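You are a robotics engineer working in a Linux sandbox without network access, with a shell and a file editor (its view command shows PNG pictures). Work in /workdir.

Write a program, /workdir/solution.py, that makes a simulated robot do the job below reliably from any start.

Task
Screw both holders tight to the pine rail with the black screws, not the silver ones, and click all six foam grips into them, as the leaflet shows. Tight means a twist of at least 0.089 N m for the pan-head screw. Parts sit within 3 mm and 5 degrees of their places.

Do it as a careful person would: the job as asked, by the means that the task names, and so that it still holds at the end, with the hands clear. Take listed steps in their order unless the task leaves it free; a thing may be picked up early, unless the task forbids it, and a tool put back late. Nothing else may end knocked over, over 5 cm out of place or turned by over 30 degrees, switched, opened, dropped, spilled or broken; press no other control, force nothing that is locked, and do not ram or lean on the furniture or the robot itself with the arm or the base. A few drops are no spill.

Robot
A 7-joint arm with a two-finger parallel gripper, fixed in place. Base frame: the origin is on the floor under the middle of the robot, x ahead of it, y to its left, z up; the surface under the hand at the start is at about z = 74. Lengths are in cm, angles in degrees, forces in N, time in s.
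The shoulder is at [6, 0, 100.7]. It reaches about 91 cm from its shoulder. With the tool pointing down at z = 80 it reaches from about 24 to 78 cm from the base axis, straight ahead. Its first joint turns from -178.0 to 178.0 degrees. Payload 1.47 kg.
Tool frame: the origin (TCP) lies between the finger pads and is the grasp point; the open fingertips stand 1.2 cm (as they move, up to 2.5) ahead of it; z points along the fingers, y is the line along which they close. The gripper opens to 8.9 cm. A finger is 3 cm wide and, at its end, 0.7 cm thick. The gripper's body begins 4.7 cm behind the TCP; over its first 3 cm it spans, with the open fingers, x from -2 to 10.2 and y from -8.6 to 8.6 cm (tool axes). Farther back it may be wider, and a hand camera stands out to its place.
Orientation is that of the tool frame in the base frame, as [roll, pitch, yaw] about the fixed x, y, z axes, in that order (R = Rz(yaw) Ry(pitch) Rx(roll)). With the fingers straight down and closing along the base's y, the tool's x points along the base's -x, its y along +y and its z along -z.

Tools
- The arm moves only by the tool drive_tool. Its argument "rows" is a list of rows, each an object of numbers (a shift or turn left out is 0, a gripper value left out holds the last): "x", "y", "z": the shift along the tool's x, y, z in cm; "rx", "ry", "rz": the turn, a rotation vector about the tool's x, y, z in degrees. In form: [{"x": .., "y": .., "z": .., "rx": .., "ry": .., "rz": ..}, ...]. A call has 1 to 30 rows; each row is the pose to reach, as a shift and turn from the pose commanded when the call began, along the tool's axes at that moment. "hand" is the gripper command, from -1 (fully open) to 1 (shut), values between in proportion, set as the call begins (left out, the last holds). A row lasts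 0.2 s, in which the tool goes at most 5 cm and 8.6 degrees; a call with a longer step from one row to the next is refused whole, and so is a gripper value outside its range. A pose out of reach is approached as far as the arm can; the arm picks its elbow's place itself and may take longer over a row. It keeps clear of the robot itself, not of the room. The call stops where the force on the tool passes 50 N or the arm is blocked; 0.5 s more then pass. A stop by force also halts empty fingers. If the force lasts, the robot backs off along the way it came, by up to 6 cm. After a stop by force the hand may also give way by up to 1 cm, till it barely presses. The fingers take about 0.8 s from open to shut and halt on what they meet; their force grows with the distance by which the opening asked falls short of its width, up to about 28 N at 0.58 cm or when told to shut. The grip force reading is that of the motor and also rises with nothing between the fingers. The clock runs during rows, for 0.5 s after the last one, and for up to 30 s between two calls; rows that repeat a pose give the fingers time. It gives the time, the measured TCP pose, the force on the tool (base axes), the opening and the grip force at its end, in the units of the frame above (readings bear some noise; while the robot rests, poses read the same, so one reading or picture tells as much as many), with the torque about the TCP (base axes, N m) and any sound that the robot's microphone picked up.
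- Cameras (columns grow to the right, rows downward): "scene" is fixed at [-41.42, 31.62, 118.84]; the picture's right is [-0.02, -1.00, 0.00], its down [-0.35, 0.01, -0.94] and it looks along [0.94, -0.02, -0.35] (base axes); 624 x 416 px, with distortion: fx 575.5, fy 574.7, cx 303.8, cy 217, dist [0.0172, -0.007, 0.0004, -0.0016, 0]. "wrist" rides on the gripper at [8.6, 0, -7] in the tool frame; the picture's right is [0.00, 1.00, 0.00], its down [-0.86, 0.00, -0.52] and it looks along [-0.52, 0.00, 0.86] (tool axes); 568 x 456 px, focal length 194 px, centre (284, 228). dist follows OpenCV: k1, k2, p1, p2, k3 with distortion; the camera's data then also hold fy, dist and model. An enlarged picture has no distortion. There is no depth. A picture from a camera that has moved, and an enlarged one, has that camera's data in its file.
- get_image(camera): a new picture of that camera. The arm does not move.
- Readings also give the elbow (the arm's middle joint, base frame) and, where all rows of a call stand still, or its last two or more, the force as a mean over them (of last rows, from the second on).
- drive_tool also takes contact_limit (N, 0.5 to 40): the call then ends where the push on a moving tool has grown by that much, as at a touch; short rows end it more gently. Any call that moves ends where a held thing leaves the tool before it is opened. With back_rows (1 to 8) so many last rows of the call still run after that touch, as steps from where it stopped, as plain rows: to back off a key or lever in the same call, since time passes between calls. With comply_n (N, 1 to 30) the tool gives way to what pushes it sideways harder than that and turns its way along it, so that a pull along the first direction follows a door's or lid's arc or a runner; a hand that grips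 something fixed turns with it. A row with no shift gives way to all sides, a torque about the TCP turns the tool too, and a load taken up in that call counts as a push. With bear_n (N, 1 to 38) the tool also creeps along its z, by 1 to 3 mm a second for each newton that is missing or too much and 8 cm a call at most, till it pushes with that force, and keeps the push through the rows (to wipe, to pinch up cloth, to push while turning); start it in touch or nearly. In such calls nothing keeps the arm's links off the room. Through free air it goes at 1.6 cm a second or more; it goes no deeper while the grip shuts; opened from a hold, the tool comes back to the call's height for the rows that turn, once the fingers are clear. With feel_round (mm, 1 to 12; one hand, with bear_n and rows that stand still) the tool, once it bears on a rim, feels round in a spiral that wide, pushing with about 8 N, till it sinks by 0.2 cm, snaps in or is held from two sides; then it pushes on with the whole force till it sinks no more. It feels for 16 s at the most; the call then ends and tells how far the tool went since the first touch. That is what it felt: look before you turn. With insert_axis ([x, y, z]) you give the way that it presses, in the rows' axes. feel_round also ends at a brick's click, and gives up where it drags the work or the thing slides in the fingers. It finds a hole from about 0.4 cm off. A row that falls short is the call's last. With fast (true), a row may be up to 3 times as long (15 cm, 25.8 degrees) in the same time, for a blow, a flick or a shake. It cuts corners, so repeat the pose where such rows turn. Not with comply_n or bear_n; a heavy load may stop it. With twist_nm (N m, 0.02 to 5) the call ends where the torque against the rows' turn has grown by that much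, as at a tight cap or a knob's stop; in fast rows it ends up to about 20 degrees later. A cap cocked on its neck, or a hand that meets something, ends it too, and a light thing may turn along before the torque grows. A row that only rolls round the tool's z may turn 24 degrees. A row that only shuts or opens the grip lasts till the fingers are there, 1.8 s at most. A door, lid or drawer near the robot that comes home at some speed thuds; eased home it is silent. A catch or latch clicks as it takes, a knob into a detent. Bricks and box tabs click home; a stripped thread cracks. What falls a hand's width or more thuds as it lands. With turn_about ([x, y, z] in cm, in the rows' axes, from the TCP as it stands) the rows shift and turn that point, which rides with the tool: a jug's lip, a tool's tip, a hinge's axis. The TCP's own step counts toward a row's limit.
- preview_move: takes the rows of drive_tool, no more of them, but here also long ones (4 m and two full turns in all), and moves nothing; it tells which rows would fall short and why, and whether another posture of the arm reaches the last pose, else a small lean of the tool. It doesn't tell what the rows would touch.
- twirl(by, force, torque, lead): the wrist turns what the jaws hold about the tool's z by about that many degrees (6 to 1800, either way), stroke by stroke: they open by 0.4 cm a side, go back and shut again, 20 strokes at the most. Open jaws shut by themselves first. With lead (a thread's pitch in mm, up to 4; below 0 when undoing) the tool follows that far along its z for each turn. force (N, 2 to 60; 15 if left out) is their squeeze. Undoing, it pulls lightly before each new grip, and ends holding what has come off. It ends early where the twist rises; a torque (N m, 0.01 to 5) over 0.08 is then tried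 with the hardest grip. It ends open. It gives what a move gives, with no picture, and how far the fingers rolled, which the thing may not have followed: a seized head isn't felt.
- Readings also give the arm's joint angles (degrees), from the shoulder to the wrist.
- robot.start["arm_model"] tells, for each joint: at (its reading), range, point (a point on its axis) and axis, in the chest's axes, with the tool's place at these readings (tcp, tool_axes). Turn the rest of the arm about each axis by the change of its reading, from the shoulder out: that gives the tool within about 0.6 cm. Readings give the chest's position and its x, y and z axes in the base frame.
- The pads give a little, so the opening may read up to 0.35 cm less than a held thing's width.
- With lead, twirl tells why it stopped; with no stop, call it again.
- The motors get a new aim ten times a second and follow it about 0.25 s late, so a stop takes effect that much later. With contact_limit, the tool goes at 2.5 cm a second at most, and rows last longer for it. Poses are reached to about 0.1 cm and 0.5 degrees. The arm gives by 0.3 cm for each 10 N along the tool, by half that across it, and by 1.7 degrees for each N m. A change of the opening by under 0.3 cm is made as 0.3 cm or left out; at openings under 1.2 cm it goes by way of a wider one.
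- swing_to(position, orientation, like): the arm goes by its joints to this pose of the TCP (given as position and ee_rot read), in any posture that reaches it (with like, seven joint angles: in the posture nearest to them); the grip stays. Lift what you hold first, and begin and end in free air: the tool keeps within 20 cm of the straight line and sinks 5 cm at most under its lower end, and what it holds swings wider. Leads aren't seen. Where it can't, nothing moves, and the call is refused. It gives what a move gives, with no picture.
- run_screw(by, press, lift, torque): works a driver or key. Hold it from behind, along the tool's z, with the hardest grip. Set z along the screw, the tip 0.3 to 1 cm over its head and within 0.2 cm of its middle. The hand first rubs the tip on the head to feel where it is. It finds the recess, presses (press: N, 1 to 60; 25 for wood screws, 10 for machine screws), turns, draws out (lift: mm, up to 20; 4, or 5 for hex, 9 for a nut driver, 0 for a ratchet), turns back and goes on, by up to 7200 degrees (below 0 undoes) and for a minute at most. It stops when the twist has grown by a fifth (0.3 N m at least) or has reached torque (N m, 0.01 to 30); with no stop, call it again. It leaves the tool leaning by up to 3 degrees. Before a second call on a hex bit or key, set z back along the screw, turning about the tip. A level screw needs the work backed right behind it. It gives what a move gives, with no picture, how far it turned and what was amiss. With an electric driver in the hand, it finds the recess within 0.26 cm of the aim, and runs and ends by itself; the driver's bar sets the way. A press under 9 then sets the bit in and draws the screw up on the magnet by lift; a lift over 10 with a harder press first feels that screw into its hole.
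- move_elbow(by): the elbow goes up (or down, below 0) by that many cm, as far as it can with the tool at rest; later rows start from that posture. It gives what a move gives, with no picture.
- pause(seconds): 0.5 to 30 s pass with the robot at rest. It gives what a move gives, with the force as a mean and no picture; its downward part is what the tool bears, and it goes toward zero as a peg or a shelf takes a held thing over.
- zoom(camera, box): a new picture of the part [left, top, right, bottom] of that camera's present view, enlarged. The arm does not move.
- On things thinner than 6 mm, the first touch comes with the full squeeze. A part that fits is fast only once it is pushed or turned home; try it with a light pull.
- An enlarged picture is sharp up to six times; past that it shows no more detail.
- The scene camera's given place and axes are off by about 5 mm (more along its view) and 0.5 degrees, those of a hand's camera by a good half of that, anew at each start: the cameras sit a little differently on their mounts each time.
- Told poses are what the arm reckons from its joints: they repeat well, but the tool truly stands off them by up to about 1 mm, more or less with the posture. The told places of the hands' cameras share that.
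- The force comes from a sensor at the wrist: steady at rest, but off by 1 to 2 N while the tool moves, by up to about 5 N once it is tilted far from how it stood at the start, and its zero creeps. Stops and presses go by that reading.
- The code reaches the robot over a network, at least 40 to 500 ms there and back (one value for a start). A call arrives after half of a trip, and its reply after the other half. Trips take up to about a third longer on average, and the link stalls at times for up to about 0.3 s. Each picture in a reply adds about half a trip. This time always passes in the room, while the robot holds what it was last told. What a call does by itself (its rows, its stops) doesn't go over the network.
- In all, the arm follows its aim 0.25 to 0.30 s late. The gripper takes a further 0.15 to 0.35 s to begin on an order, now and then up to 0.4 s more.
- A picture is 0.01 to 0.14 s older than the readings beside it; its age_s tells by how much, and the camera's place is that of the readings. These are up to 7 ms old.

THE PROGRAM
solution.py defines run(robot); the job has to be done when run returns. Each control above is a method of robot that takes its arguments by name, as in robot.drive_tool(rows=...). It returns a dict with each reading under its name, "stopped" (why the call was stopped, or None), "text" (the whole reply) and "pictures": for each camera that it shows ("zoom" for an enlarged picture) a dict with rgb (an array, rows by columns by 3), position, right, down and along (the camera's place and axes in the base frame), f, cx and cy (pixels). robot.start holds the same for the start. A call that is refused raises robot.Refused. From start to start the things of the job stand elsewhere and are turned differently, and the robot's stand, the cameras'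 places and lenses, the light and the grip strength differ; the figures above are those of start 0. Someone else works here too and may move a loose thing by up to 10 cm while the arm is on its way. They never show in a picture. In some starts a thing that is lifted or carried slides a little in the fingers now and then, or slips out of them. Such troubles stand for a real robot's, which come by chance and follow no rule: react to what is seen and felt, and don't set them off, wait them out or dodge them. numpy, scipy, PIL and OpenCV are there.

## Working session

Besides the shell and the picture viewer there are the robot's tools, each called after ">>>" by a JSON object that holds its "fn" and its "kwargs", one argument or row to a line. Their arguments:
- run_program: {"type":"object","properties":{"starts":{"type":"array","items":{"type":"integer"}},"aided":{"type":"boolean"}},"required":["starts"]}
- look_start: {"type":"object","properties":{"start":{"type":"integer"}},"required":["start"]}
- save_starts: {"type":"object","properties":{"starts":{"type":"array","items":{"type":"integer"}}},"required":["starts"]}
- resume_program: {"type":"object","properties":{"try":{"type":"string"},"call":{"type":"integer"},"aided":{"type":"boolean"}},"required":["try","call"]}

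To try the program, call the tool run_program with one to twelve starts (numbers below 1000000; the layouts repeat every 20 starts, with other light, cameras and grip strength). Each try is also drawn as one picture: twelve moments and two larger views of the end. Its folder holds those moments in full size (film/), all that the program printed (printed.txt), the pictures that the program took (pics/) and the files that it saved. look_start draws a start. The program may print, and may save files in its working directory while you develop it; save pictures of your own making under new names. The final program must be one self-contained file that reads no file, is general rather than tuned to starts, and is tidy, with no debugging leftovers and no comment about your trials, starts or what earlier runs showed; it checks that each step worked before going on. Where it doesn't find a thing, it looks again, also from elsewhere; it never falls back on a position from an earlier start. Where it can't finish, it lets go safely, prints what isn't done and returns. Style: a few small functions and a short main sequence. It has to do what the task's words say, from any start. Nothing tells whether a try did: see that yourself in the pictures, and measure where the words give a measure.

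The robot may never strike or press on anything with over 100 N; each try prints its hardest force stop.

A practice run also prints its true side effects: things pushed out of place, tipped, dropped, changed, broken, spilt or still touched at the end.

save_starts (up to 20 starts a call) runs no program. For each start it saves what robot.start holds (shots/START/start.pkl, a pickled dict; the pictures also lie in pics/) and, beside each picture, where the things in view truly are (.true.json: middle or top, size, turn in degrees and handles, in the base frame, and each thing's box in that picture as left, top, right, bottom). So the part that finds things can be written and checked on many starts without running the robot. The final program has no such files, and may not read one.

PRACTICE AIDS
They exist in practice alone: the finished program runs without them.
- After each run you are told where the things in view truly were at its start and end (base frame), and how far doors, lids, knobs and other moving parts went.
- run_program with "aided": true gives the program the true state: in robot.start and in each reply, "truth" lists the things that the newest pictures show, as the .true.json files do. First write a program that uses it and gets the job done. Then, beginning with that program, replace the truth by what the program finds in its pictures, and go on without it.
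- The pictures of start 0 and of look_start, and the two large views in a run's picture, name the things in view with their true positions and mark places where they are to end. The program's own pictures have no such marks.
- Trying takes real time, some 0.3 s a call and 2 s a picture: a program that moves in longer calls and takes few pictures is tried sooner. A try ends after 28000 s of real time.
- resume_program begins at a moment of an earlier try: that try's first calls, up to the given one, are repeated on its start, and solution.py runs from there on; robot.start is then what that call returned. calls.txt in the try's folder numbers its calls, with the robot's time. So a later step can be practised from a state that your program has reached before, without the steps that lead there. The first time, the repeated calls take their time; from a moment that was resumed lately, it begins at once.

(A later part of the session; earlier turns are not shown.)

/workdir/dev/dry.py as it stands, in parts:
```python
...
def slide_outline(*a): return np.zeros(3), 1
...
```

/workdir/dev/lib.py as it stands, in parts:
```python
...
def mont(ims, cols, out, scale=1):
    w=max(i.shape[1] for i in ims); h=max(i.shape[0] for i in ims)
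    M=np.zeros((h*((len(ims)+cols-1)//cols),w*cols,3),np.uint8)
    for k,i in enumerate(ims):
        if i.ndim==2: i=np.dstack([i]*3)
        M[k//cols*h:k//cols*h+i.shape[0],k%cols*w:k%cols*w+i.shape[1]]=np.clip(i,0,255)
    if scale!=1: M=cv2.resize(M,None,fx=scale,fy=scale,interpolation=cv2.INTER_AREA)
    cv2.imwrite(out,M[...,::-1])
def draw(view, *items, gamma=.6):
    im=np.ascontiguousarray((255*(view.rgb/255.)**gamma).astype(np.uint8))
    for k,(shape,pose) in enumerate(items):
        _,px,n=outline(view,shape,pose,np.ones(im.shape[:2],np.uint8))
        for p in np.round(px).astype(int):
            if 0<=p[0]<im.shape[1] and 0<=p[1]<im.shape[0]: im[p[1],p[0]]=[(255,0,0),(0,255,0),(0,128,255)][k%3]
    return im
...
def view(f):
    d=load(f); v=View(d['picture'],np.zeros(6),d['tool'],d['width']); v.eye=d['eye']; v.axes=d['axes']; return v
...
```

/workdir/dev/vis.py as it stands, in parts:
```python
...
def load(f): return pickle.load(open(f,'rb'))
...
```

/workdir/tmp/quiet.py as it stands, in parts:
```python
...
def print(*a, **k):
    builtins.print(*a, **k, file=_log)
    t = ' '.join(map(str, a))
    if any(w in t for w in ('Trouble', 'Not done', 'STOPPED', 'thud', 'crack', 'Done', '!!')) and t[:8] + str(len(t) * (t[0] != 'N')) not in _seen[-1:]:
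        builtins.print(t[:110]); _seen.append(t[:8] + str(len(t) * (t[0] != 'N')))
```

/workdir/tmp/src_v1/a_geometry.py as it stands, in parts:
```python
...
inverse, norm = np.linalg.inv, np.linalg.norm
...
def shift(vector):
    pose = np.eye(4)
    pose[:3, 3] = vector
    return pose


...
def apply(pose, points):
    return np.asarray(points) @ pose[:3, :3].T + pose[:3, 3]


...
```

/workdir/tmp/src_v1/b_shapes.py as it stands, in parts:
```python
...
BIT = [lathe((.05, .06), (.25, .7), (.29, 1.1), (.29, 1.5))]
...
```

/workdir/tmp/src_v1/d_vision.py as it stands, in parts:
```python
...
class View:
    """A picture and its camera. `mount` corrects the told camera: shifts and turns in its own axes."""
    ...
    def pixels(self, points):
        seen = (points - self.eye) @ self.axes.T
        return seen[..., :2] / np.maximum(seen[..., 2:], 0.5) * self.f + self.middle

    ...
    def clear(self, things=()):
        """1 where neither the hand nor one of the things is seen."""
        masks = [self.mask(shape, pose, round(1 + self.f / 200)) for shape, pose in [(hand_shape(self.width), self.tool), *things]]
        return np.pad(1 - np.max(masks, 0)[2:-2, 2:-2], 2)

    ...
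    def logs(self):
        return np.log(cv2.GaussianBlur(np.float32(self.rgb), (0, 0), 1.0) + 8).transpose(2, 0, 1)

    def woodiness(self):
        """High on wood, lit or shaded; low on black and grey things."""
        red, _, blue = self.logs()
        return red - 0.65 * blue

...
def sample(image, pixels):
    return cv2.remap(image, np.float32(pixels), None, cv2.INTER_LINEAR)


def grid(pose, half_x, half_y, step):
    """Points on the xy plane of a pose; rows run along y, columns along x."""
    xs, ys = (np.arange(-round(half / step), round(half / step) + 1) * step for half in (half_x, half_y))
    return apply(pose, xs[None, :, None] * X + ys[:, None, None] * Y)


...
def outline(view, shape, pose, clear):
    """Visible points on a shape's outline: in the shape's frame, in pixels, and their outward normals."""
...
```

```bash
cd /workdir && ls runs/094_start56 | head -80 | tr '\n' ' '; echo; ls runs/094_start56/pics | tr '\n' ' ' | cut -c1-1500; echo; grep -n "" runs/094_start56/log.txt | awk -F: '$1>0' | grep -A70 "STAGE drive_screw 1 9.3" | cut -c1-140 | head -110
```

```text
calls.txt film film.png fit0092_0.jpg fit0092_0.pkl fit0092_1.jpg fit0092_1.pkl fit0096_0.jpg fit0096_0.pkl fit0104_0.jpg fit0104_0.pkl fit0119_0.jpg fit0119_0.pkl fit0119_1.jpg fit0119_1.pkl fit0125_0.jpg fit0125_0.pkl fit0125_1.jpg fit0125_1.pkl fit0129_0.jpg fit0129_0.pkl fit0137_0.jpg fit0137_0.pkl fit0152_0.jpg fit0152_0.pkl fit0152_1.jpg fit0152_1.pkl fit0158_0.jpg fit0158_0.pkl fit0158_1.jpg fit0158_1.pkl fit0162_0.jpg fit0162_0.pkl fit0179_0.jpg fit0179_0.pkl fit0179_1.jpg fit0179_1.pkl fit0184_0.jpg fit0184_0.pkl fit0193_0.jpg fit0193_0.pkl fit0194_0.jpg fit0194_0.pkl fit0210_0.jpg fit0210_0.pkl fit0210_1.jpg fit0210_1.pkl fit0213_0.jpg fit0213_0.pkl fit0221_0.jpg fit0221_0.pkl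 fit0222_0.jpg fit0222_0.pkl fit0235_0.jpg fit0235_0.pkl fit0235_1.jpg fit0235_1.pkl fit0238_0.jpg fit0238_0.pkl fit0258_0.jpg fit0258_0.pkl fit0258_1.jpg fit0258_1.pkl fit0262_0.jpg fit0262_0.pkl fit0272_0.jpg fit0272_0.pkl fit0273_0.jpg fit0273_0.pkl fit0287_0.jpg fit0287_0.pkl fit0287_1.jpg fit0287_1.pkl fit0290_0.jpg fit0290_0.pkl fit0306_0.jpg fit0306_0.pkl fit0306_1.jpg fit0306_1.pkl fit0310_0.jpg 
000_scene.json 000_scene.png 000_wrist.json 000_wrist.png 005_wrist.json 005_wrist.png 007_wrist.json 007_wrist.png 012_zoom.json 012_zoom.png 013_zoom.json 013_zoom.png 014_zoom.json 014_zoom.png 015_zoom.json 015_zoom.png 021_zoom.json 021_zoom.png 025_zoom.json 025_zoom.png 026_zoom.json 026_zoom.png 028_zoom.json 028_zoom.png 029_zoom.json 029_zoom.png 032_zoom.json 032_zoom.png 033_zoom.json 033_zoom.png 040_zoom.json 040_zoom.png 041_zoom.json 041_zoom.png 044_zoom.json 044_zoom.png 045_zoom.json 045_zoom.png 048_zoom.json 048_zoom.png 049_zoom.json 049_zoom.png 052_zoom.json 052_zoom.png 057_zoom.json 057_zoom.png 058_zoom.json 058_zoom.png 061_zoom.json 061_zoom.png 062_zoom.json 062_zoom.png 067_zoom.json 067_zoom.png 073_zoom.json 073_zoom.png 078_zoom.json 078_zoom.png 081_zoom.json 081_zoom.png 085_zoom.json 085_zoom.png 090_zoom.json 090_zoom.png 092_zoom.json 092_zoom.png 093_zoom.json 093_zoom.png 096_zoom.json 096_zoom.png 097_zoom.json 097_zoom.png 1005_zoom.json 1005_zoom.png 1024_zoom.json 1024_zoom.png 1027_zoom.json 1027_zoom.png 1030_zoom.json 1030_zoom.png 1033_zoom.json 1033_zoom.png 103_zoom.json 103_zoom.png 1049_zoom.json 1049_zoom.png 1052_zoom.json 1052_zoom.png 1055_zoom.json 1055_zoom.png 1065_zoom.json 1065_zoom.png 1082_zoom.json 1082_zoom.png 1085_zoom.json 1085_zoom.png 1088_zoom.json 1088_zoom.png 1091_zoom.json 1091_zoom.png 109_zoom.json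 109_zoom.png 1106_zoom.json 1106_zoom.png 1111_zoom.json 1111_zoom.png 1114_zoom.json 1114_zoom.png 11

169:STAGE drive_screw 1 9.3 call 438 time 691.2 cpu 17
170:  fit 441 screwd H 0.82 [-0.22  0.    0.07] [ 0.  1. -0.] err [-0.02  0.16 -0.18] tilt 1 yaw -70
171:  tip0443 [0.12 0.12] 0.74
172:  socket [ 0.16 -0.08  0.  ] 0.71
173:  home 0 [-0.01  0.08] 1.31
174:  home 1 [-0.    0.17] 1.31
175:  home 2 [ 0.15 -0.31] 1.3
176:  home 3 [0.21 0.4 ] 1.27
177:  home 4 [-0.61 -0.14] 0.3
178:  ease -5.0 [-0.69  1.14  1.13] 0.0
179:  ease -5.01 [-1.68  1.23  5.91] 0.01
180:  ease -4.6 [-0.13  0.67 -0.15] -0.01
181:  ease -4.08 [-0.3   0.32 -0.15] -0.01
182:  ease -3.58 [-0.15  0.35 -0.2 ] 0.01
183:  ease -3.06 [0.16 0.13 0.01] -0.01
184:  ease -2.58 [0.17 0.06 0.39] -0.0
185:  ease -2.25 [0.15 0.14 3.87] -0.0
186:  ease -2.2 [1.18 0.05 2.22] -0.02
187:  ease -2.18 [0.56 0.07 2.11] -0.02
188:  ease -2.13 [ 0.35 -0.52  3.81] -0.03
189:  ease -2.09 [ 1.05 -0.3   2.24] -0.01
190:  ease -1.99 [-0.27  0.13  1.84] 0.0
191:  ease -1.95 [-0.37 -0.06  3.86] 0.01
192:  ease -1.9 [ 1.22 -0.13  2.28] -0.02
193:  ease -1.84 [-1.   -0.01  2.26] -0.02
194:  ease -1.81 [0.04 0.   2.57] -0.0
195:  ease -1.69 [0.41 0.03 4.05] 0.01
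196:  ease -1.67 [ 0.46 -0.01  2.49] 0.01
197:  ease -1.61 [ 0.07 -0.64  2.38] -0.02
198:  ease -1.57 [ 0.35 -0.21  2.86] -0.01
199:  ease -1.48 [-0.27  0.38  4.77] -0.01
200:  ease -1.44 [ 0.72 -0.06  2.81] -0.01
201:  ease -1.43 [0.14 0.03 2.68] 0.02
202:  ease -1.38 [-0.73  0.11  4.54] -0.02
203:  ease -1.35 [ 0.79 -0.68  3.86] 0.0
204:  ease -1.41 [-0.03 -0.11 -0.61] 0.01
205:  ease -1.4 [ 0.   -0.06  4.6 ] 0.0
206:  ease -1.32 [ 0.61 -0.79  5.4 ] 0.01
207:  ease -1.28 [ 0.34 -0.08  3.68] -0.02
208:  ease -1.29 [-0.38  0.03 -0.01] -0.01
209:  ease -1.24 [0.28 0.19 4.75] 0.01
210:  ease -1.2 [ 0.18 -0.66  5.54] 0.0
211:  ease -1.17 [0.35 0.13 3.41] -0.01
212:  ease -1.16 [-0.44  0.1  -0.03] 0.0
213:  ease -1.13 [0.08 0.06 4.85] -0.0
214:  ease -1.07 [ 0.22 -0.16  5.21] -0.01
215:  ease -1.02 [ 0.34 -0.12  3.59] -0.0
216:  ease -1.01 [-0.27 -0.16  0.41] -0.01
217:  ease -0.96 [0.09 0.06 4.77] -0.01
218:Trouble: the bit sticks.
219:  travel off 509 0.1 [ 23.  23. -41.  96.  70.  74.  74.] [-18.  18.  10.  98.  55.  61.  79.]
220:  fit 510 screwd H 0.96 [ 0.46  0.1  -0.09] [ 0. -2.  0.] err [0.01 0.11 0.01] tilt 2 yaw -69
221:  tip0512 [ 0.   -0.08] 0.7
222:  socket [ 0.12 -0.1   0.  ] 0.72
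223:  home 0 [0.   0.05] 1.39
224:  home 1 [-0.07  0.2 ] 1.36
225:  home 2 [ 0.13 -0.3 ] 1.39
226:  home 3 [0.09 0.33] 1.38
227:  home 4 [-0.28 -0.1 ] 1.37
228:  home 5 [ 0.44 -0.17] 1.37
229:  home 6 [-0.11  0.62] 1.39
230:  home 7 [-0.18 -0.64] 1.4
231:  home 8 [0.41 0.24] 1.38
232:  home 9 [-0.66  0.09] 1.41
233:  home 10 [ 0.57 -0.57] 1.4
234:  home 11 [0.1  0.84] 1.39
235:  home 12 [-0.6  -0.56] 1.41
236:  home 13 [ 0.49 -0.1 ] 1.39
237:  home 14 [-0.71  0.63] 1.4
238:  home 15 [ 0.23 -0.98] 1.37
239:Trouble: the screwdriver does not sink into its place.
```

```bash
cd /workdir && ls runs/094_start56/pics | grep -E "^(4[3-9]|5[0-9])[0-9]_.*png" | tr '\n' ' '; sed -n 438,462p runs/094_start56/trace.txt | cut -c1-150; cat dev/mo.py; ls runs/094_start56 | grep -E "04[3-9]|05[0-9]" | tr '\n' ' '
```

```text
441_zoom.png 443_zoom.png 445_zoom.png 446_zoom.png 466_zoom.png 468_zoom.png 470_zoom.png 471_zoom.png 491_zoom.png 493_zoom.png 497_zoom.png 563_zoom.png 565_zoom.png 569_zoom.png 544 drive 861.9 n2 h c p[93.57, -0.38, 99.76] F[0.3, 0.2, -2.2] w4.2 f25.6 
545 drive 863.3 n4 h c p[92.49, -0.28, 100.25] F[0.3, 0.2, -2.8] w4.2 f25.7 
546 drive 864.7 n4 h c2.5 p[92.6, -0.29, 99.78] F[0.4, 0.2, -1.5] w4.2 f25.5 stopped in row 4: the force on the tool changed by
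547 drive 865.5 n1 h c p[92.53, -0.18, 100.1] F[0.4, -0.1, -2.9] w4.2 f25.9 
548 drive 867.1 n5 h c p[93.51, -1.3, 100.18] F[0.2, 0.2, -3.1] w4.2 f25.3 
549 drive 868.6 n4 h c2.5 p[93.64, -1.24, 99.77] F[0.2, 0.2, -1.5] w4.2 f26.1 stopped in row 4: the force on the tool changed by
550 drive 869.8 n1 h c p[93.55, -1.27, 100.1] F[0.2, 0.2, -2.6] w4.2 f25.4 
551 drive 871.4 n5 h c p[93.42, 0.26, 100.15] F[0.1, 0.0, -3.0] w4.2 f25.3 
552 drive 872.8 n4 h c2.5 p[93.56, 0.29, 99.76] F[0.4, -0.2, -0.7] w4.2 f25.7 stopped in row 4: the force on the tool changed by
553 drive 873.6 n1 h c p[93.48, 0.29, 100.15] F[0.1, -0.1, -2.8] w4.2 f25.6 
554 drive 875.3 n5 h c p[92.59, -1.02, 100.15] F[0.1, 0.3, -2.8] w4.2 f25.4 
555 drive 876.6 n4 h c2.5 p[92.57, -0.97, 99.78] F[0.1, 0.4, -1.8] w4.2 f25.5 stopped in row 3: the force on the tool changed by
556 drive 877.4 n1 h c p[92.49, -0.96, 100.12] F[0.2, 0.2, -2.9] w4.2 f25.9 
557 drive 879.6 n5 h c p[93.54, -0.82, 100.22] F[0.2, 0.1, -3.1] w4.2 f25.5 
558 drive 881.0 n4 h c2.5 p[93.64, -0.76, 99.76] F[-0.1, 0.3, 0.3] w4.2 f26.4 stopped in row 4: the force on the tool changed by
559 drive 881.9 n2 h c p[93.65, -0.76, 99.76] F[0.0, 0.2, 1.7] w4.2 f25.1 
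560 drive 883.3 n4 h c p[92.63, 0.3, 99.93] F[0.3, 0.2, -2.9] w4.2 f25.2 
561 drive 884.5 n3 h c2.5 p[92.75, 0.25, 99.77] F[0.2, 0.1, -1.0] w4.2 f26.1 stopped in row 3: the force on the tool changed by
562 drive 885.4 n1 h c p[92.67, 0.22, 100.04] F[0.3, 0.1, -2.8] w4.2 f25.7 
563 drive 887.8 n5 h c p[93.15, -1.4, 100.13] F[0.1, 0.1, -2.9] w4.2 f26.3 
564 drive 889.0 n4 h c2.5 p[93.19, -1.53, 99.74] F[0.2, 0.3, -2.0] w4.2 f25.6 stopped in row 3: the force on the tool changed by
565 drive 889.9 n1 h c p[93.08, -1.41, 100.17] F[0.2, 0.1, -3.0] w4.2 f25.5 
566 drive 891.3 n6 h c p[92.99, -1.49, 103.05] F[0.2, 0.2, -3.0] w4.2 f26.2 
567 drive 892.9 n5 h1.0 c p[92.99, -1.46, 103.01] F[0.0, 0.0, -2.7] w4.2 f25.9 
568 swing 894.5 n0 h c p[90.47, -1.41, 103.07] F[0.4, 0.4, -2.9] w4.2 f26.1 
import sys,cv2,glob,numpy as np,os
# mo.py cols scale glob...
if os.path.exists('/workdir/tmp/a.png'): os.remove('/workdir/tmp/a.png')
c,s=int(sys.argv[1]),float(sys.argv[2]); fs=[f for g in sys.argv[3:] for f in sorted(glob.glob('/workdir/runs/'+g+'*')) if f[-3:] in ('jpg','png')]
ims=[cv2.putText(cv2.resize(cv2.imread(f),(568,456)),f.split('start')[-1][:-4],(3,28),0,1,(255,255,0),2) for f in fs]
ims+=[0*ims[0]]*(-len(ims)%c)
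cv2.imwrite('/workdir/tmp/a.png',cv2.resize(np.vstack([np.hstack(ims[k:k+c]) for k in range(0,len(ims),c)]),None,fx=s,fy=s,interpolation=cv2.INTER_AREA)); print(len(fs))
fit0441_0.jpg fit0441_0.pkl fit0510_0.jpg fit0510_0.pkl fit0573_0.jpg fit0573_0.pkl fit0588_0.jpg fit0588_0.pkl fit1044_0.jpg fit1044_0.pkl fit1044_1.jpg fit1044_1.pkl fit1047_0.jpg fit1047_0.pkl fit1056_0.jpg fit1056_0.pkl pose0441.pkl pose0510.pkl pose0573.pkl pose0588.pkl pose1044.pkl pose1047.pkl pose1056.pkl ptip0443.pkl ptip0512.pkl ptip0575.pkl ptip0590.pkl tip0443.jpg tip0443.pkl tip0512.jpg tip0512.pkl tip0575.jpg tip0575.pkl tip0590.jpg tip0590.pkl 
```

```bash
cd /workdir && grep -n "zoom" runs/094_start56/calls.txt | awk -F'[: ]+' '$2>436 && $2<600' | cut -c1-140; head -3 runs/094_start56/calls.txt | cut -c1-200;  python - <<'E'
import json,glob
for f in sorted(glob.glob('runs/094_start56/pics/*_zoom.json'),key=lambda f:int(f.split('/')[-1].split('_')[0])):
    d=json.load(open(f))
    if d['position'][0]>80 and d['position'][2]>98 and d['position'][2]<112: print(f,d['position'],d['f'])
E
```

```text
441:441 694.5 s zoom
443:443 695.7 s zoom
447:447 710.1 s zoom
510:510 811.7 s zoom
512:512 813.0 s zoom
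516:516 827.4 s zoom
573:573 910.3 s zoom
575:575 911.6 s zoom
578:578 925.1 s zoom
581:581 927.9 s zoom
588:588 947.1 s zoom
590:590 948.3 s zoom
594:594 963.0 s zoom
596:596 964.9 s zoom
1 1.2 s drive_tool
2 4.2 s swing_to
3 5.3 s pause
runs/094_start56/pics/268_zoom.json [88.17, 1.02, 99.49] 1157.7
runs/094_start56/pics/271_zoom.json [85.89, -18.73, 99.4] 1157.7
runs/094_start56/pics/497_zoom.json [80.48, 4.7, 100.03] 1161.8
runs/094_start56/pics/569_zoom.json [80.79, 4.66, 100.52] 1157.7
runs/094_start56/pics/730_zoom.json [83.92, 3.39, 111.88] 385.9
runs/094_start56/pics/731_zoom.json [83.92, 3.39, 111.89] 193.6
runs/094_start56/pics/880_zoom.json [83.9, 3.4, 111.93] 385.9
runs/094_start56/pics/881_zoom.json [83.91, 3.39, 111.97] 193.6
```

```bash
cd /workdir && python dev/mo.py 3 0.8 094_start56/pics/491_ 094_start56/pics/493_ 094_start56/pics/497_ 094_start56/fit0441_0.j 094_start56/tip0443.j 094_start56/pics/569_
```

```text
6
```

View /workdir/tmp/a.png

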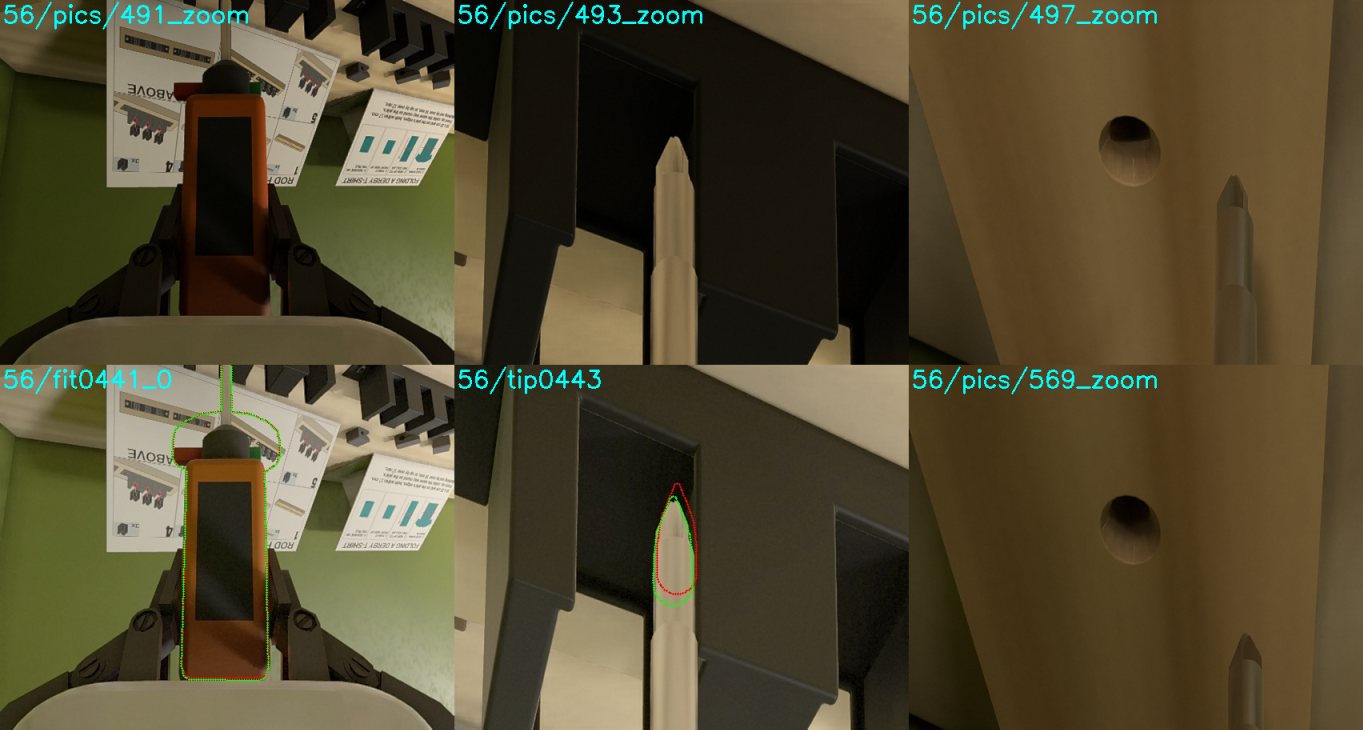

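```bash
cd /workdir && cat dev/lib.py; python - <<'E'
import glob,re,numpy as np
o=[]
for f in glob.glob('runs/0[89]*/log.txt'):
    for l in open(f):
        if l.startswith('  tip'):
            n=[float(x) for x in re.findall(r'-?\d+\.?\d*',l[9:])]
            o.append((np.hypot(n[0],n[1]),n[2]))
o=np.array(o); print(len(o), np.percentile(o,[0,5,25,50,75,90,95,99,100],axis=0).T.round(2))
E
grep -l socket runs/*/log.txt | wc -l
```

```text
import sys, glob, pickle, time
for f in sorted(glob.glob('/workdir/src/*.py')): exec(compile(open(f).read(), f, 'exec'))
np.set_printoptions(precision=2, suppress=True, linewidth=170)
def load(f): return pickle.load(open(f,'rb'))
def oldview(f, mount=np.zeros(6)):
    d=load(f); T=np.eye(4); T[:3,:3]=d['R']; T[:3,3]=d['p']
    return View(d['pic'],np.array(mount),T,d['rep']['gripper_width'])
def mont(ims, cols, out, scale=1):
    w=max(i.shape[1] for i in ims); h=max(i.shape[0] for i in ims)
    M=np.zeros((h*((len(ims)+cols-1)//cols),w*cols,3),np.uint8)
    for k,i in enumerate(ims):
        if i.ndim==2: i=np.dstack([i]*3)
        M[k//cols*h:k//cols*h+i.shape[0],k%cols*w:k%cols*w+i.shape[1]]=np.clip(i,0,255)
    if scale!=1: M=cv2.resize(M,None,fx=scale,fy=scale,interpolation=cv2.INTER_AREA)
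    cv2.imwrite(out,M[...,::-1])
def draw(view, *items, gamma=.6):
    im=np.ascontiguousarray((255*(view.rgb/255.)**gamma).astype(np.uint8))
    for k,(shape,pose) in enumerate(items):
        _,px,n=outline(view,shape,pose,np.ones(im.shape[:2],np.uint8))
        for p in np.round(px).astype(int):
            if 0<=p[0]<im.shape[1] and 0<=p[1]<im.shape[0]: im[p[1],p[0]]=[(255,0,0),(0,255,0),(0,128,255)][k%3]
    return im
M1=np.array([-0.098, 0.058, 0.422, 0.371, -0.016, 0.299])
def view(f):
    d=load(f); v=View(d['picture'],np.zeros(6),d['tool'],d['width']); v.eye=d['eye']; v.axes=d['axes']; return v
def truths(s):
    T=list(load(f'/workdir/surv/{s}/truth.pkl').values())
    tr=[t for t in T if t['name']=='rack top rail'][0]
    R=level([*tr['centre'][:2],74],tr['yaw'])
    if axis(R,Y)@origin(R)<0: R=R@turn(180*Z)
    return R,T
def rect(v,pose,hx,hy,s,g=1,gamma=.6):
    G=grid(pose,hx,hy,1/s); im=np.ascontiguousarray((255*(sample(v.rgb,v.pixels(G))/255.)**gamma).astype(np.uint8)[::-1]); o=im.copy(); h,w=im.shape[:2]
    for x in np.arange(-(hx//g)*g,hx,g): c=int(round(w//2+x*s)); o[:,c]=(0,255,255) if x else (255,0,0); cv2.putText(o,'%g'%x,(c+2,10),0,.35,(255,255,0))
    for y in np.arange(-(hy//g)*g,hy,g): c=min(h-1,int(round(h//2-y*s))); o[c]=(0,255,255) if y else (255,0,0); cv2.putText(o,'%g'%y,(2,c-2),0,.35,(255,255,0))
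    return cv2.addWeighted(im,.6,o,.4,0)
SCORES=[]
import types
def DEBUG(*a): pass
def bench_of(file, start, viewfile=None):
    s = load(file); s = s[3] if isinstance(s, tuple) else s
    st = dict(load(f'/workdir/shots/{start % 20}/start.pkl')); st.update(s['st'])
    b = Bench(Arm(types.SimpleNamespace(start=st))); b.arm.mount = s['mount']; vars(b).update(s['d'])
    for k in ('loose', 'fitted'):
        for n, v in s[k]:
            p = globals()[n](v['pose']); vars(p).update(v); getattr(b, k).append(p)
    b.held = None if s['held'] is None else b.loose[s['held']]
    if viewfile:
        v = view(viewfile); b.arm.pose, b.arm.width = v.tool, v.width; b.arm.joints = b.arm.chain.posture(v.tool)
    return b
123 [[0.02 0.04 0.09 0.17 0.29 0.46 0.6  0.65 0.8 ]
 [0.56 0.61 0.65 0.69 0.71 0.75 0.76 0.78 0.78]]
56
```

```bash
cd /workdir && cat > dev/sockdata.py <<'E'
exec(open('/workdir/dev/lib.py').read())
import json,re,os
out=[]
for f in sorted(glob.glob('/workdir/runs/*/log.txt')):
    d=os.path.dirname(f); last=None
    if 'socket' not in open(f).read(): continue
    js=sorted(glob.glob(d+'/pics/*_zoom.json'),key=lambda f:int(f.split('/')[-1].split('_')[0]))
    if not js: continue
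    J=[json.load(open(j)) for j in js]
    for l in open(f):
        if l.startswith('  tip0') or l.startswith('  tip1'): last=l.split()[0]
        if l.startswith('  socket') and last and os.path.exists(f'{d}/{last}.pkl'):
            if float(l.split()[-1])<.52: last=None; continue
            v=view(f'{d}/{last}.pkl'); p=load(f'{d}/p{last}.pkl')
            off,m=slide_outline(v,BIT,p,1.8,-1); p=shift(off)@p
            ks=[k for k,j in enumerate(J) if norm(np.array(j['position'])-v.picture['position'])<.03 and abs(j['f']-v.f)<1]
            last=None
            if not ks or ks[-1]+1>=len(J): continue
            k=ks[-1]+1; j=J[k]
            pic={a:np.array(j[a]) if isinstance(j[a],list) else j[a] for a in ('position','right','down','along','f','cx','cy')}
            pic['rgb']=cv2.imread(js[k][:-4]+'png')[...,::-1].copy()
            out.append((d.split('/')[-1],js[k],pic,v.picture,v.tool,v.eye,v.axes,p,j))
print(len(out)); print(out[-1][-1]); print({k:v for k,v in out[-1][3].items() if k!='rgb'})
pickle.dump(out,open('/workdir/tmp/sock.pkl','wb'))
E
python dev/sockdata.py; ls runs/094_start56/pics/497*; sed -n 447p runs/094_start56/calls.txt
```

```text
59
{'position': [64.63, 19.5, 100.68], 'right': [-0.3518, 0.936, -0.0059], 'down': [0.1881, 0.0769, 0.9791], 'along': [0.917, 0.3434, -0.2031], 'f': 1161.8, 'cx': 416.0, 'cy': 1320.0, 'age_s': 0.098}
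{'position': array([ 48.98,   9.44, 100.8 ]), 'right': array([-0.91,  0.42, -0.  ]), 'down': array([0.08, 0.19, 0.98]), 'along': array([ 0.41,  0.89, -0.2 ]), 'f': 1161.8, 'cx': 278.0, 'cy': 1320.0, 'age_s': 0.07}
runs/094_start56/pics/497_zoom.json
runs/094_start56/pics/497_zoom.png
447 710.1 s zoom
```

```bash
cd /workdir && cat > dev/socktest.py <<'E'
exec(open('/workdir/dev/lib.py').read())
D=load('/workdir/tmp/sock.pkl'); ims=[]
for name,j,pic,p1,tool,eye,axes,p,_ in D:
    v=View(pic,np.zeros(6),tool,4.2); v.eye,v.axes=eye,axes
    r=[slide_outline(v,BIT,p,1.8,s) for s in (0,1)]
    print(name,*[f'{o[:2]} {m:.2f}' for o,m in r])
    im=draw(v,(BIT,shift(r[0][0])@p),(BIT,shift(r[1][0])@p))
    c=v.pixels(apply(p,.5*Z)).astype(int); im=np.pad(im,((300,300),(300,300),(0,0)))[c[1]+200:c[1]+400,c[0]+230:c[0]+370]
    ims.append(im)
mont(ims,12,'/workdir/tmp/a.png')
E
python dev/socktest.py | column -c 200
```

```text
bash: column: command not found
Exception ignored on flushing sys.stdout:
BrokenPipeError: [Errno 32] Broken pipe
```

View /workdir/tmp/a.png

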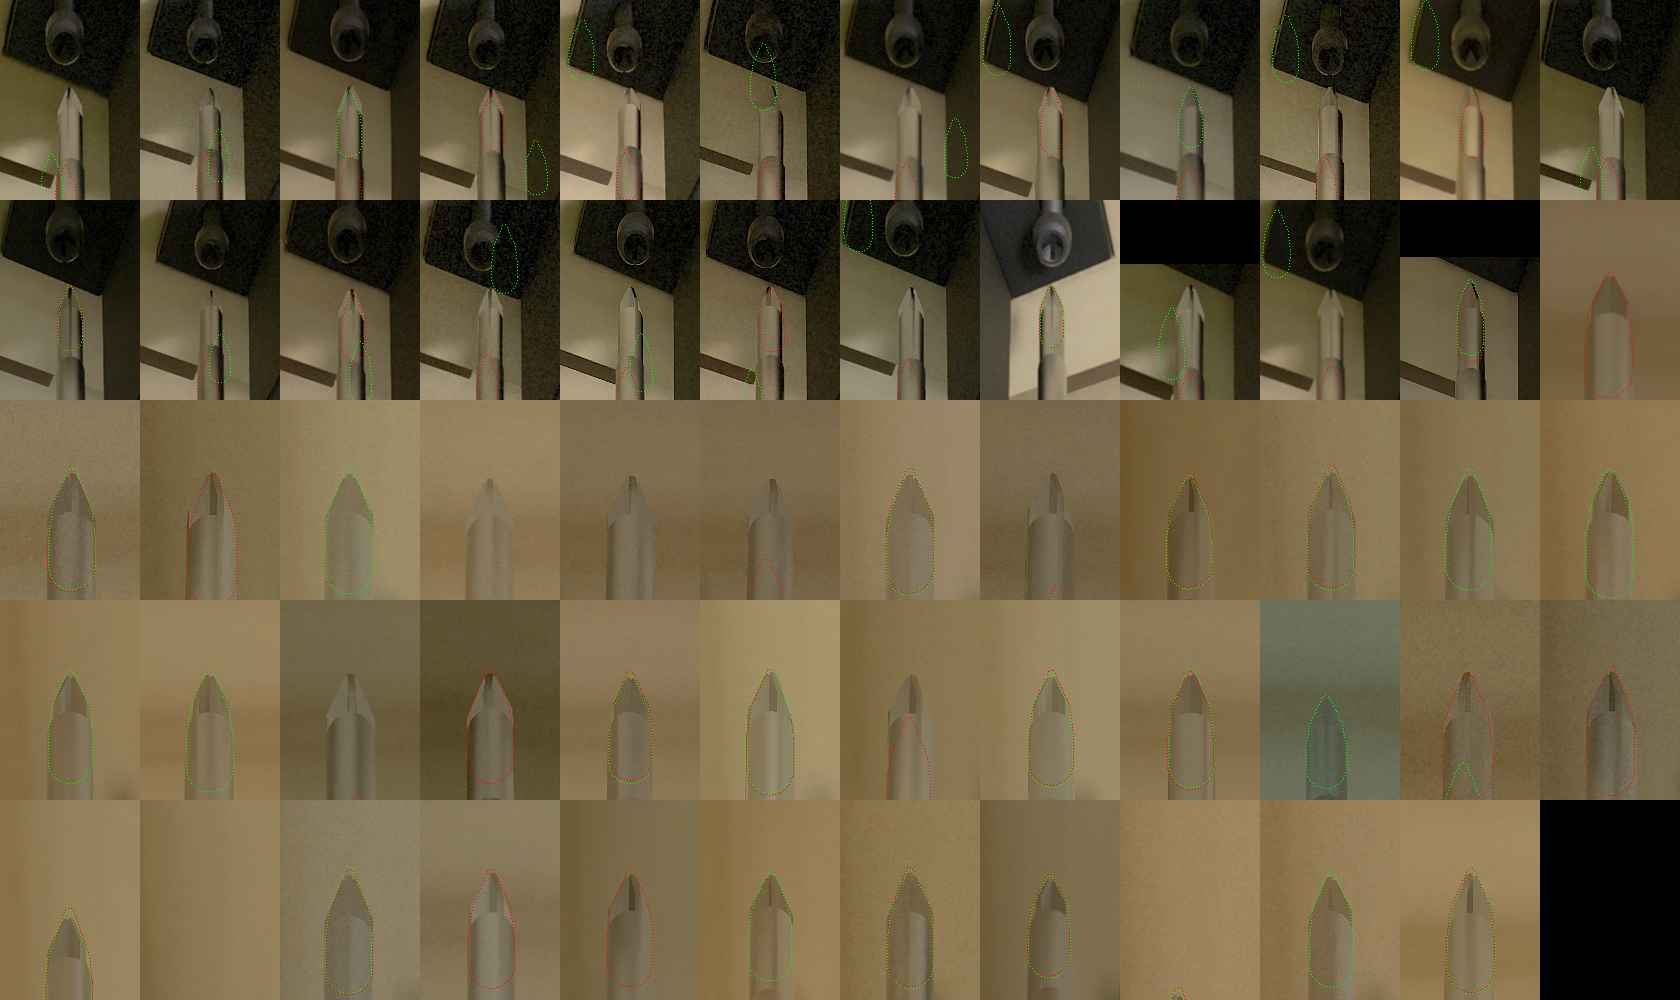

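```bash
cd /workdir && cat > dev/socktest.py <<'E'
exec(open('/workdir/dev/lib.py').read())
D=load('/workdir/tmp/sock.pkl')[23:]; ims=[]
def slide2(view, pieces, pose, reach, sign, tone):
    shifts = np.float32(grid(np.eye(4), reach, reach, 0.02))
    slopes = np.dstack(np.gradient(tone)[::-1]) / 0.05
    score = np.zeros(shifts.shape[:2])
    for piece in pieces:
        points, _, normals = outline(view, [piece], pose, view.clear())
        for point, (x, y) in zip(apply(pose, points), normals):
            out, along = np.tanh(sample(slopes, view.pixels(point + shifts)) @ [[x, y], [y, -x]]).transpose(2, 0, 1)
            score += (sign * out if sign else abs(out) - abs(along)) / max(len(points), 12) / len(pieces)
    best=shifts[np.unravel_index(score.argmax(), score.shape)]
    return best, score.max(), score[norm(shifts-best,axis=2)>.35].max()
for name,j,pic,p1,tool,eye,axes,p,_ in D:
    v=View(pic,np.zeros(6),tool,4.2); v.eye,v.axes=eye,axes
    R,G,B=v.logs()
    r=[slide2(v,BIT,p,1.8,1,t) for t in (3*v.woodiness(),3*cv2.GaussianBlur(R-B,(0,0),1))]
    print(name[-7:],*[f'{o[:2]} {m:.2f} {n:.2f}' for o,m,n in r])
    im=draw(v,(BIT,shift(r[0][0])@p),(BIT,shift(r[1][0])@p))
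    c=v.pixels(apply(shift(r[0][0])@p,.5*Z)).astype(int); im=np.pad(im,((300,300),(300,300),(0,0)))[c[1]+200:c[1]+400,c[0]+230:c[0]+370]
    ims.append(im)
mont(ims,12,'/workdir/tmp/a.png')
E
python dev/socktest.py | paste - - 
```

```text
start25 [0.04 0.08] 0.69 0.41 [0.12 0.3 ] 0.63 0.56	start27 [-0.02 -0.02] 0.70 0.51 [0.06 0.26] 0.70 0.57
start30 [0.02 0.04] 0.66 0.37 [0.1 0.3] 0.51 0.49	start31 [0.02 0.  ] 0.68 0.38 [0.1  0.26] 0.44 0.40
start33 [0.04 0.06] 0.66 0.49 [0.02 0.  ] 0.63 0.60	start34 [0. 0.] 0.70 0.43 [0. 0.] 0.69 0.65
start34 [0.   0.02] 0.68 0.47 [0.   0.02] 0.68 0.59	start37 [ 0.02 -0.02] 0.63 0.34 [ 1.02 -0.4 ] 0.38 0.37
start38 [0.02 0.02] 0.70 0.54 [0.2  0.48] 0.63 0.62	start39 [0.   0.04] 0.64 0.42 [-0.02  0.02] 0.59 0.52
start49 [0.   0.02] 0.67 0.40 [0.12 0.38] 0.51 0.44	start40 [0.02 0.02] 0.69 0.38 [0.12 0.38] 0.50 0.41
start42 [0.   0.04] 0.69 0.38 [-0.02  0.04] 0.55 0.50	start43 [0.   0.02] 0.68 0.39 [-0.04  0.02] 0.56 0.45
start44 [0.04 0.08] 0.75 0.49 [0.04 0.1 ] 0.63 0.56	start45 [0. 0.] 0.61 0.51 [0.02 0.16] 0.64 0.53
start46 [-0.02  0.06] 0.59 0.53 [0.  0.1] 0.68 0.67	start47 [0.04 0.08] 0.76 0.50 [0.04 0.1 ] 0.64 0.52
start48 [0. 0.] 0.74 0.39 [-0.02  0.  ] 0.59 0.42	start50 [0.02 0.04] 0.72 0.45 [0.06 0.24] 0.57 0.50
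start51 [0.02 0.06] 0.73 0.40 [-0.02  0.04] 0.61 0.40	start52 [0.02 0.06] 0.71 0.53 [0.08 0.26] 0.74 0.51
start53 [0.16 0.22] 0.73 0.51 [0.34 0.32] 0.54 0.32	start54 [0.02 0.02] 0.69 0.49 [0.04 0.08] 0.61 0.53
start55 [0.   0.02] 0.73 0.45 [0.04 0.2 ] 0.53 0.44	start56 [0.26 0.5 ] 0.74 0.40 [0.24 0.48] 0.54 0.45
start56 [0.82 1.48] 0.61 0.41 [0.86 1.56] 0.47 0.35	start57 [ 0.04 -0.04] 0.65 0.38 [ 1.5  -0.54] 0.42 0.41
start58 [0.   0.02] 0.65 0.58 [0.12 0.34] 0.64 0.55	start59 [0.   0.02] 0.70 0.41 [-0.02  0.  ] 0.52 0.49
start60 [0.   0.02] 0.73 0.42 [0.04 0.08] 0.49 0.43	start61 [0.02 0.02] 0.68 0.45 [0.12 0.38] 0.54 0.47
start62 [0.02 0.06] 0.68 0.41 [0.28 0.68] 0.48 0.48	start63 [0.74 1.26] 0.74 0.35 [0.76 1.26] 0.49 0.38
start63 [0.04 0.08] 0.63 0.42 [0.1  0.38] 0.48 0.41	start64 [0.02 0.02] 0.71 0.55 [ 0.   -0.02] 0.65 0.61
```

View /workdir/tmp/a.png

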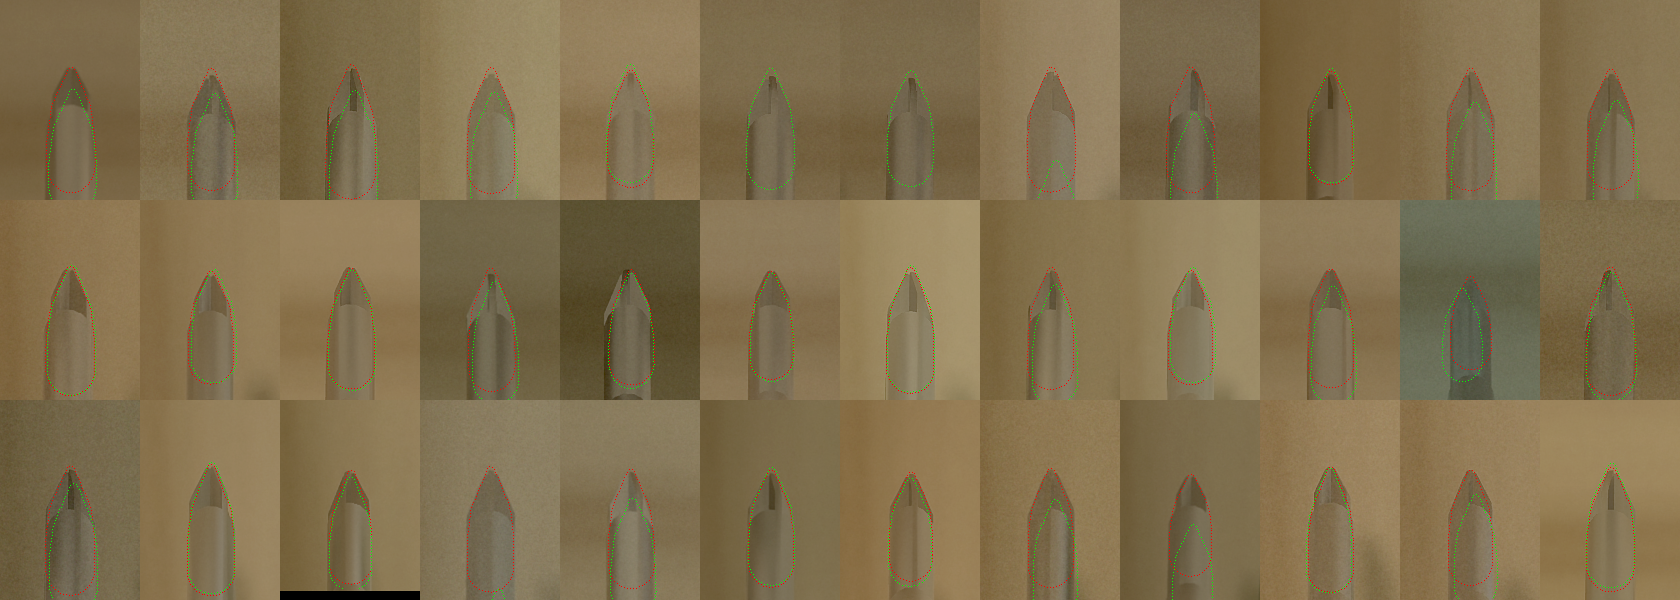

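```bash
cd /workdir && python - <<'E'
import glob,re,os
n=0
for f in sorted(glob.glob('runs/*/log.txt')):
    t=open(f).read()
    if 'STAGE look_over' not in t: continue
    n+=1; st=''; ev=[]
    for l in t.split('\n'):
        if l.startswith('STAGE'): st=' '.join(l.split()[1:4])
        if 'STOPPED' in l and ('left' in l or 'slip' in l) or 'thud' in l or 'not in the fingers' in l: ev.append(st[:16]+'|'+' '.join(l.split())[:28])
    if ev: print(f[5:-8],ev[:4])
print(n)
E
grep -A12 "fit 573" runs/094_start56/log.txt | cut -c1-140; grep -E "^59[0-9]|^60[0-2]" runs/094_start56/trace.txt | cut -c1-140
```

```text
046_start11 ['clear_jig call 9|113 STOPPED stopped in row 3', 'start_screw 0 9.|363 STOPPED stopped in row 2', 'start_screw 0 9.|775 STOPPED stopped in row 1']
046_start12 ['start_screw 1 -9|Trouble: the screw is not in']
046_start13 ['start_screw 0 -9|246 heard: thud', 'start_screw 0 -9|246 STOPPED stopped in row 1', 'start_screw 0 9.|355 STOPPED stopped in row 1', 'start_screw 0 9.|Trouble: the screw is not in']
046_start14 ['start_screw 0 -9|Trouble: the screw is not in', 'start_screw 0 -9|788 heard: thud', 'start_screw 0 -9|788 STOPPED stopped in row 1']
046_start8 ['look_over call 7|Trouble: the screw is not in']
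047_start10 ['click_foam 0 -5.|520 STOPPED stopped in row 5', 'click_foam 0 -5.|Trouble: the foam grip is no', 'click_foam 0 -5.|565 heard: thud', 'click_foam 0 0.0|648 STOPPED stopped in row 5']
047_start11 ['seat_holder 0 ca|210 STOPPED stopped in row 5', 'start_screw 1 -9|417 STOPPED stopped in row 6', 'click_foam 0 5.2|777 heard: thud', 'click_foam 0 5.2|777 STOPPED stopped in row 1']
047_start12 ['seat_holder 1 ca|289 STOPPED stopped in row 1', 'start_screw 1 -9|Trouble: the screw is not in', 'start_screw 1 -9|735 heard: thud', 'start_screw 1 -9|735 STOPPED stopped in row 7']
047_start8 ['look_over call 7|Trouble: the screw is not in', 'click_foam 1 0.0|Trouble: the foam grip is no', 'click_foam 1 0.0|999 heard: thud', 'click_foam 1 0.0|999 STOPPED stopped in row 6']
051_start12 ['seat_holder 1 ca|289 STOPPED stopped in row 1']
051_start14 ['put_driver_back |690 heard: thud', 'put_driver_back |690 STOPPED stopped in row 5']
053_start13 ['seat_holder 1 ca|296 STOPPED stopped in row 2']
053_start5 ['put_driver_back |628 heard: thud', 'put_driver_back |628 STOPPED stopped in row 1']
053_start6 ['click_foam 0 5.2|830 heard: thud', 'click_foam 0 5.2|830 STOPPED stopped in row 6', 'click_foam 1 0.0|989 heard: thud', 'click_foam 1 0.0|989 STOPPED stopped in row 4']
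054_start15 ['start_screw 1 -9|479 STOPPED stopped in row 9']
054_start16 ['start_screw 1 -9|309 STOPPED stopped in row 6']
055_start11 ['start_screw 0 -9|202 STOPPED stopped in row 1']
055_start16 ['start_screw 0 -9|250 STOPPED stopped in row 1', 'start_screw 1 -9|383 STOPPED stopped in row 1', 'click_foam 1 -5.|887 heard: thud', 'click_foam 1 -5.|887 STOPPED stopped in row 2']
062_start28 ['look_over call 8|Trouble: the screw is not in']
062_start29 ['start_screw 0 -9|Trouble: the screw is not in']
062_start32 ['start_screw 0 9.|325 STOPPED stopped in row 1', 'click_foam 0 5.2|1553 STOPPED stopped in row ']
062_start35 ['click_foam 1 0.0|Trouble: the foam grip is no']
072_start27 ['start_screw 0 -9|188 STOPPED stopped in row 8', 'start_screw 0 -9|196 STOPPED stopped in row 1', 'start_screw 0 -9|Trouble: the screw is not in']
072_start34 ['seat_holder 1 ca|225 STOPPED stopped in row 4']
072_start39 ['seat_holder 1 ca|167 STOPPED stopped in row 1', 'start_screw 0 9.|330 STOPPED stopped in row 2', 'click_foam 0 -5.|676 heard: thud', 'click_foam 0 -5.|676 STOPPED stopped in row 1']
092_start41 ['seat_holder 0 ca|129 STOPPED stopped in row 6', 'seat_holder 0 ca|183 STOPPED stopped in row 2']
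092_start43 ['fit_foam 0 -5.2|560 STOPPED stopped in row 1']
092_start44 ['seat_holder 1 ca|155 STOPPED stopped in row 1']
092_start45 ['seat_holder 1 ca|313 heard: thud', 'seat_holder 1 ca|313 STOPPED stopped in row 7', 'start_screw 0 -9|429 STOPPED stopped in row 1', 'start_screw 1 -9|593 STOPPED stopped in row 9']
092_start46 ['fit_foam 0 -5.2|615 STOPPED stopped in row 3', 'fit_foam 1 -5.2|875 STOPPED stopped in row 2']
092_start47 ['start_screw 0 9.|333 STOPPED stopped in row 7', 'fit_foam 0 -5.2|769 heard: thud', 'fit_foam 0 -5.2|769 STOPPED stopped in row 6', 'fit_foam 1 0.0|1143 STOPPED stopped in row ']
092_start48 ['look_over call 7|Trouble: the screw is not in']
092_start51 ['start_screw 1 -9|448 STOPPED stopped in row 3', 'start_screw 1 -9|Trouble: the screw is not in', 'fit_foam 1 -5.2|960 heard: thud', 'fit_foam 1 -5.2|960 STOPPED stopped in row 1']
094_start53 ['start_screw 0 9.|Trouble: the screw is not in', 'start_screw 0 9.|242 STOPPED stopped in row 1']
094_start54 ['look_over call 7|Trouble: the screw is not in']
094_start56 ['drive_screw 1 9.|599 heard: thud, click', 'drive_screw 1 9.|599 STOPPED stopped in row 5', 'put_driver_back |748 heard: thud', 'put_driver_back |748 STOPPED stopped in row 8']
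094_start60 ['look_over call 7|97 STOPPED stopped in row 14', 'seat_holder 1 ca|226 STOPPED stopped in row 1', 'start_screw 0 -9|335 STOPPED stopped in row 2', 'fit_foam 1 0.0|1032 heard: thud']
094_start62 ['clear_jig call 9|Trouble: the holder is not i', 'fit_foam 0 -5.2|708 STOPPED stopped in row 3']
74
  fit 573 screwd H 1.0 [ 2.74 -0.01 -0.11] [-0. -7.  0.] err [-0.06  0.09  0.05] tilt 10 yaw -70
  tip0575 [0.2  0.42] 0.75
Trouble: the block of the screwdriver is not in sight.
  fit 588 screwd H 0.97 [ 0.04  0.02 -0.08] [ 0. -1.  0.] err [-0.1   0.11 -0.04] tilt 1 yaw -70
  tip0590 [0.1  0.02] 0.69
Trouble: the block of the screwdriver is not in sight.
    599 heard: thud, click
    599 STOPPED stopped in row 5: the held thing left the tool; the commanded pose is now the measured one
Trouble: stopped in row 5: the held thing left the tool; the commanded pose is now the measured one.
    600 heard: click
  scores leaflet [0.69]
  scores screwdriver []
  scores holder []
591 drive 955.1 n30 h c p[75.28, 6.6, 105.63] F[-0.1, -0.3, -3.0] w4.2 f25.8 
592 drive 961.8 n30 h c p[82.36, 8.16, 108.22] F[-0.6, -0.2, -2.7] w4.2 f25.6 
593 drive 962.9 n1 h c p[82.51, 8.11, 108.19] F[-0.3, 0.1, -2.8] w4.2 f25.8 
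595 drive 964.8 n5 h c p[79.65, -3.49, 108.04] F[0.1, 0.0, -3.0] w4.2 f25.5 
597 drive 966.3 n3 h c p[79.72, -3.48, 110.1] F[0.1, 0.0, -2.9] w4.2 f26.4 
598 drive 968.0 n5 h1.0 c p[79.71, -3.49, 110.11] F[0.1, -0.1, -3.1] w4.2 f25.3 
599 drive 969.4 n30 h c p[78.96, -2.9, 109.76] F[0.3, -0.4, 0.0] w2.85 f2.1 stopped in row 5: the held thing left the tool; th
600 drive 970.6 n3 h c p[78.99, -2.89, 111.72] F[0.1, -0.2, 0.1] w0.0 f21.1 
601 drive 972.3 n5 h1.0 c p[78.98, -2.88, 111.74] F[0.0, -0.1, 0.0] w0.0 f20.9 
602 drive 978.9 n30 h c p[71.02, -10.26, 107.55] F[0.0, -0.2, 0.0] w0.0 f20.5 
```

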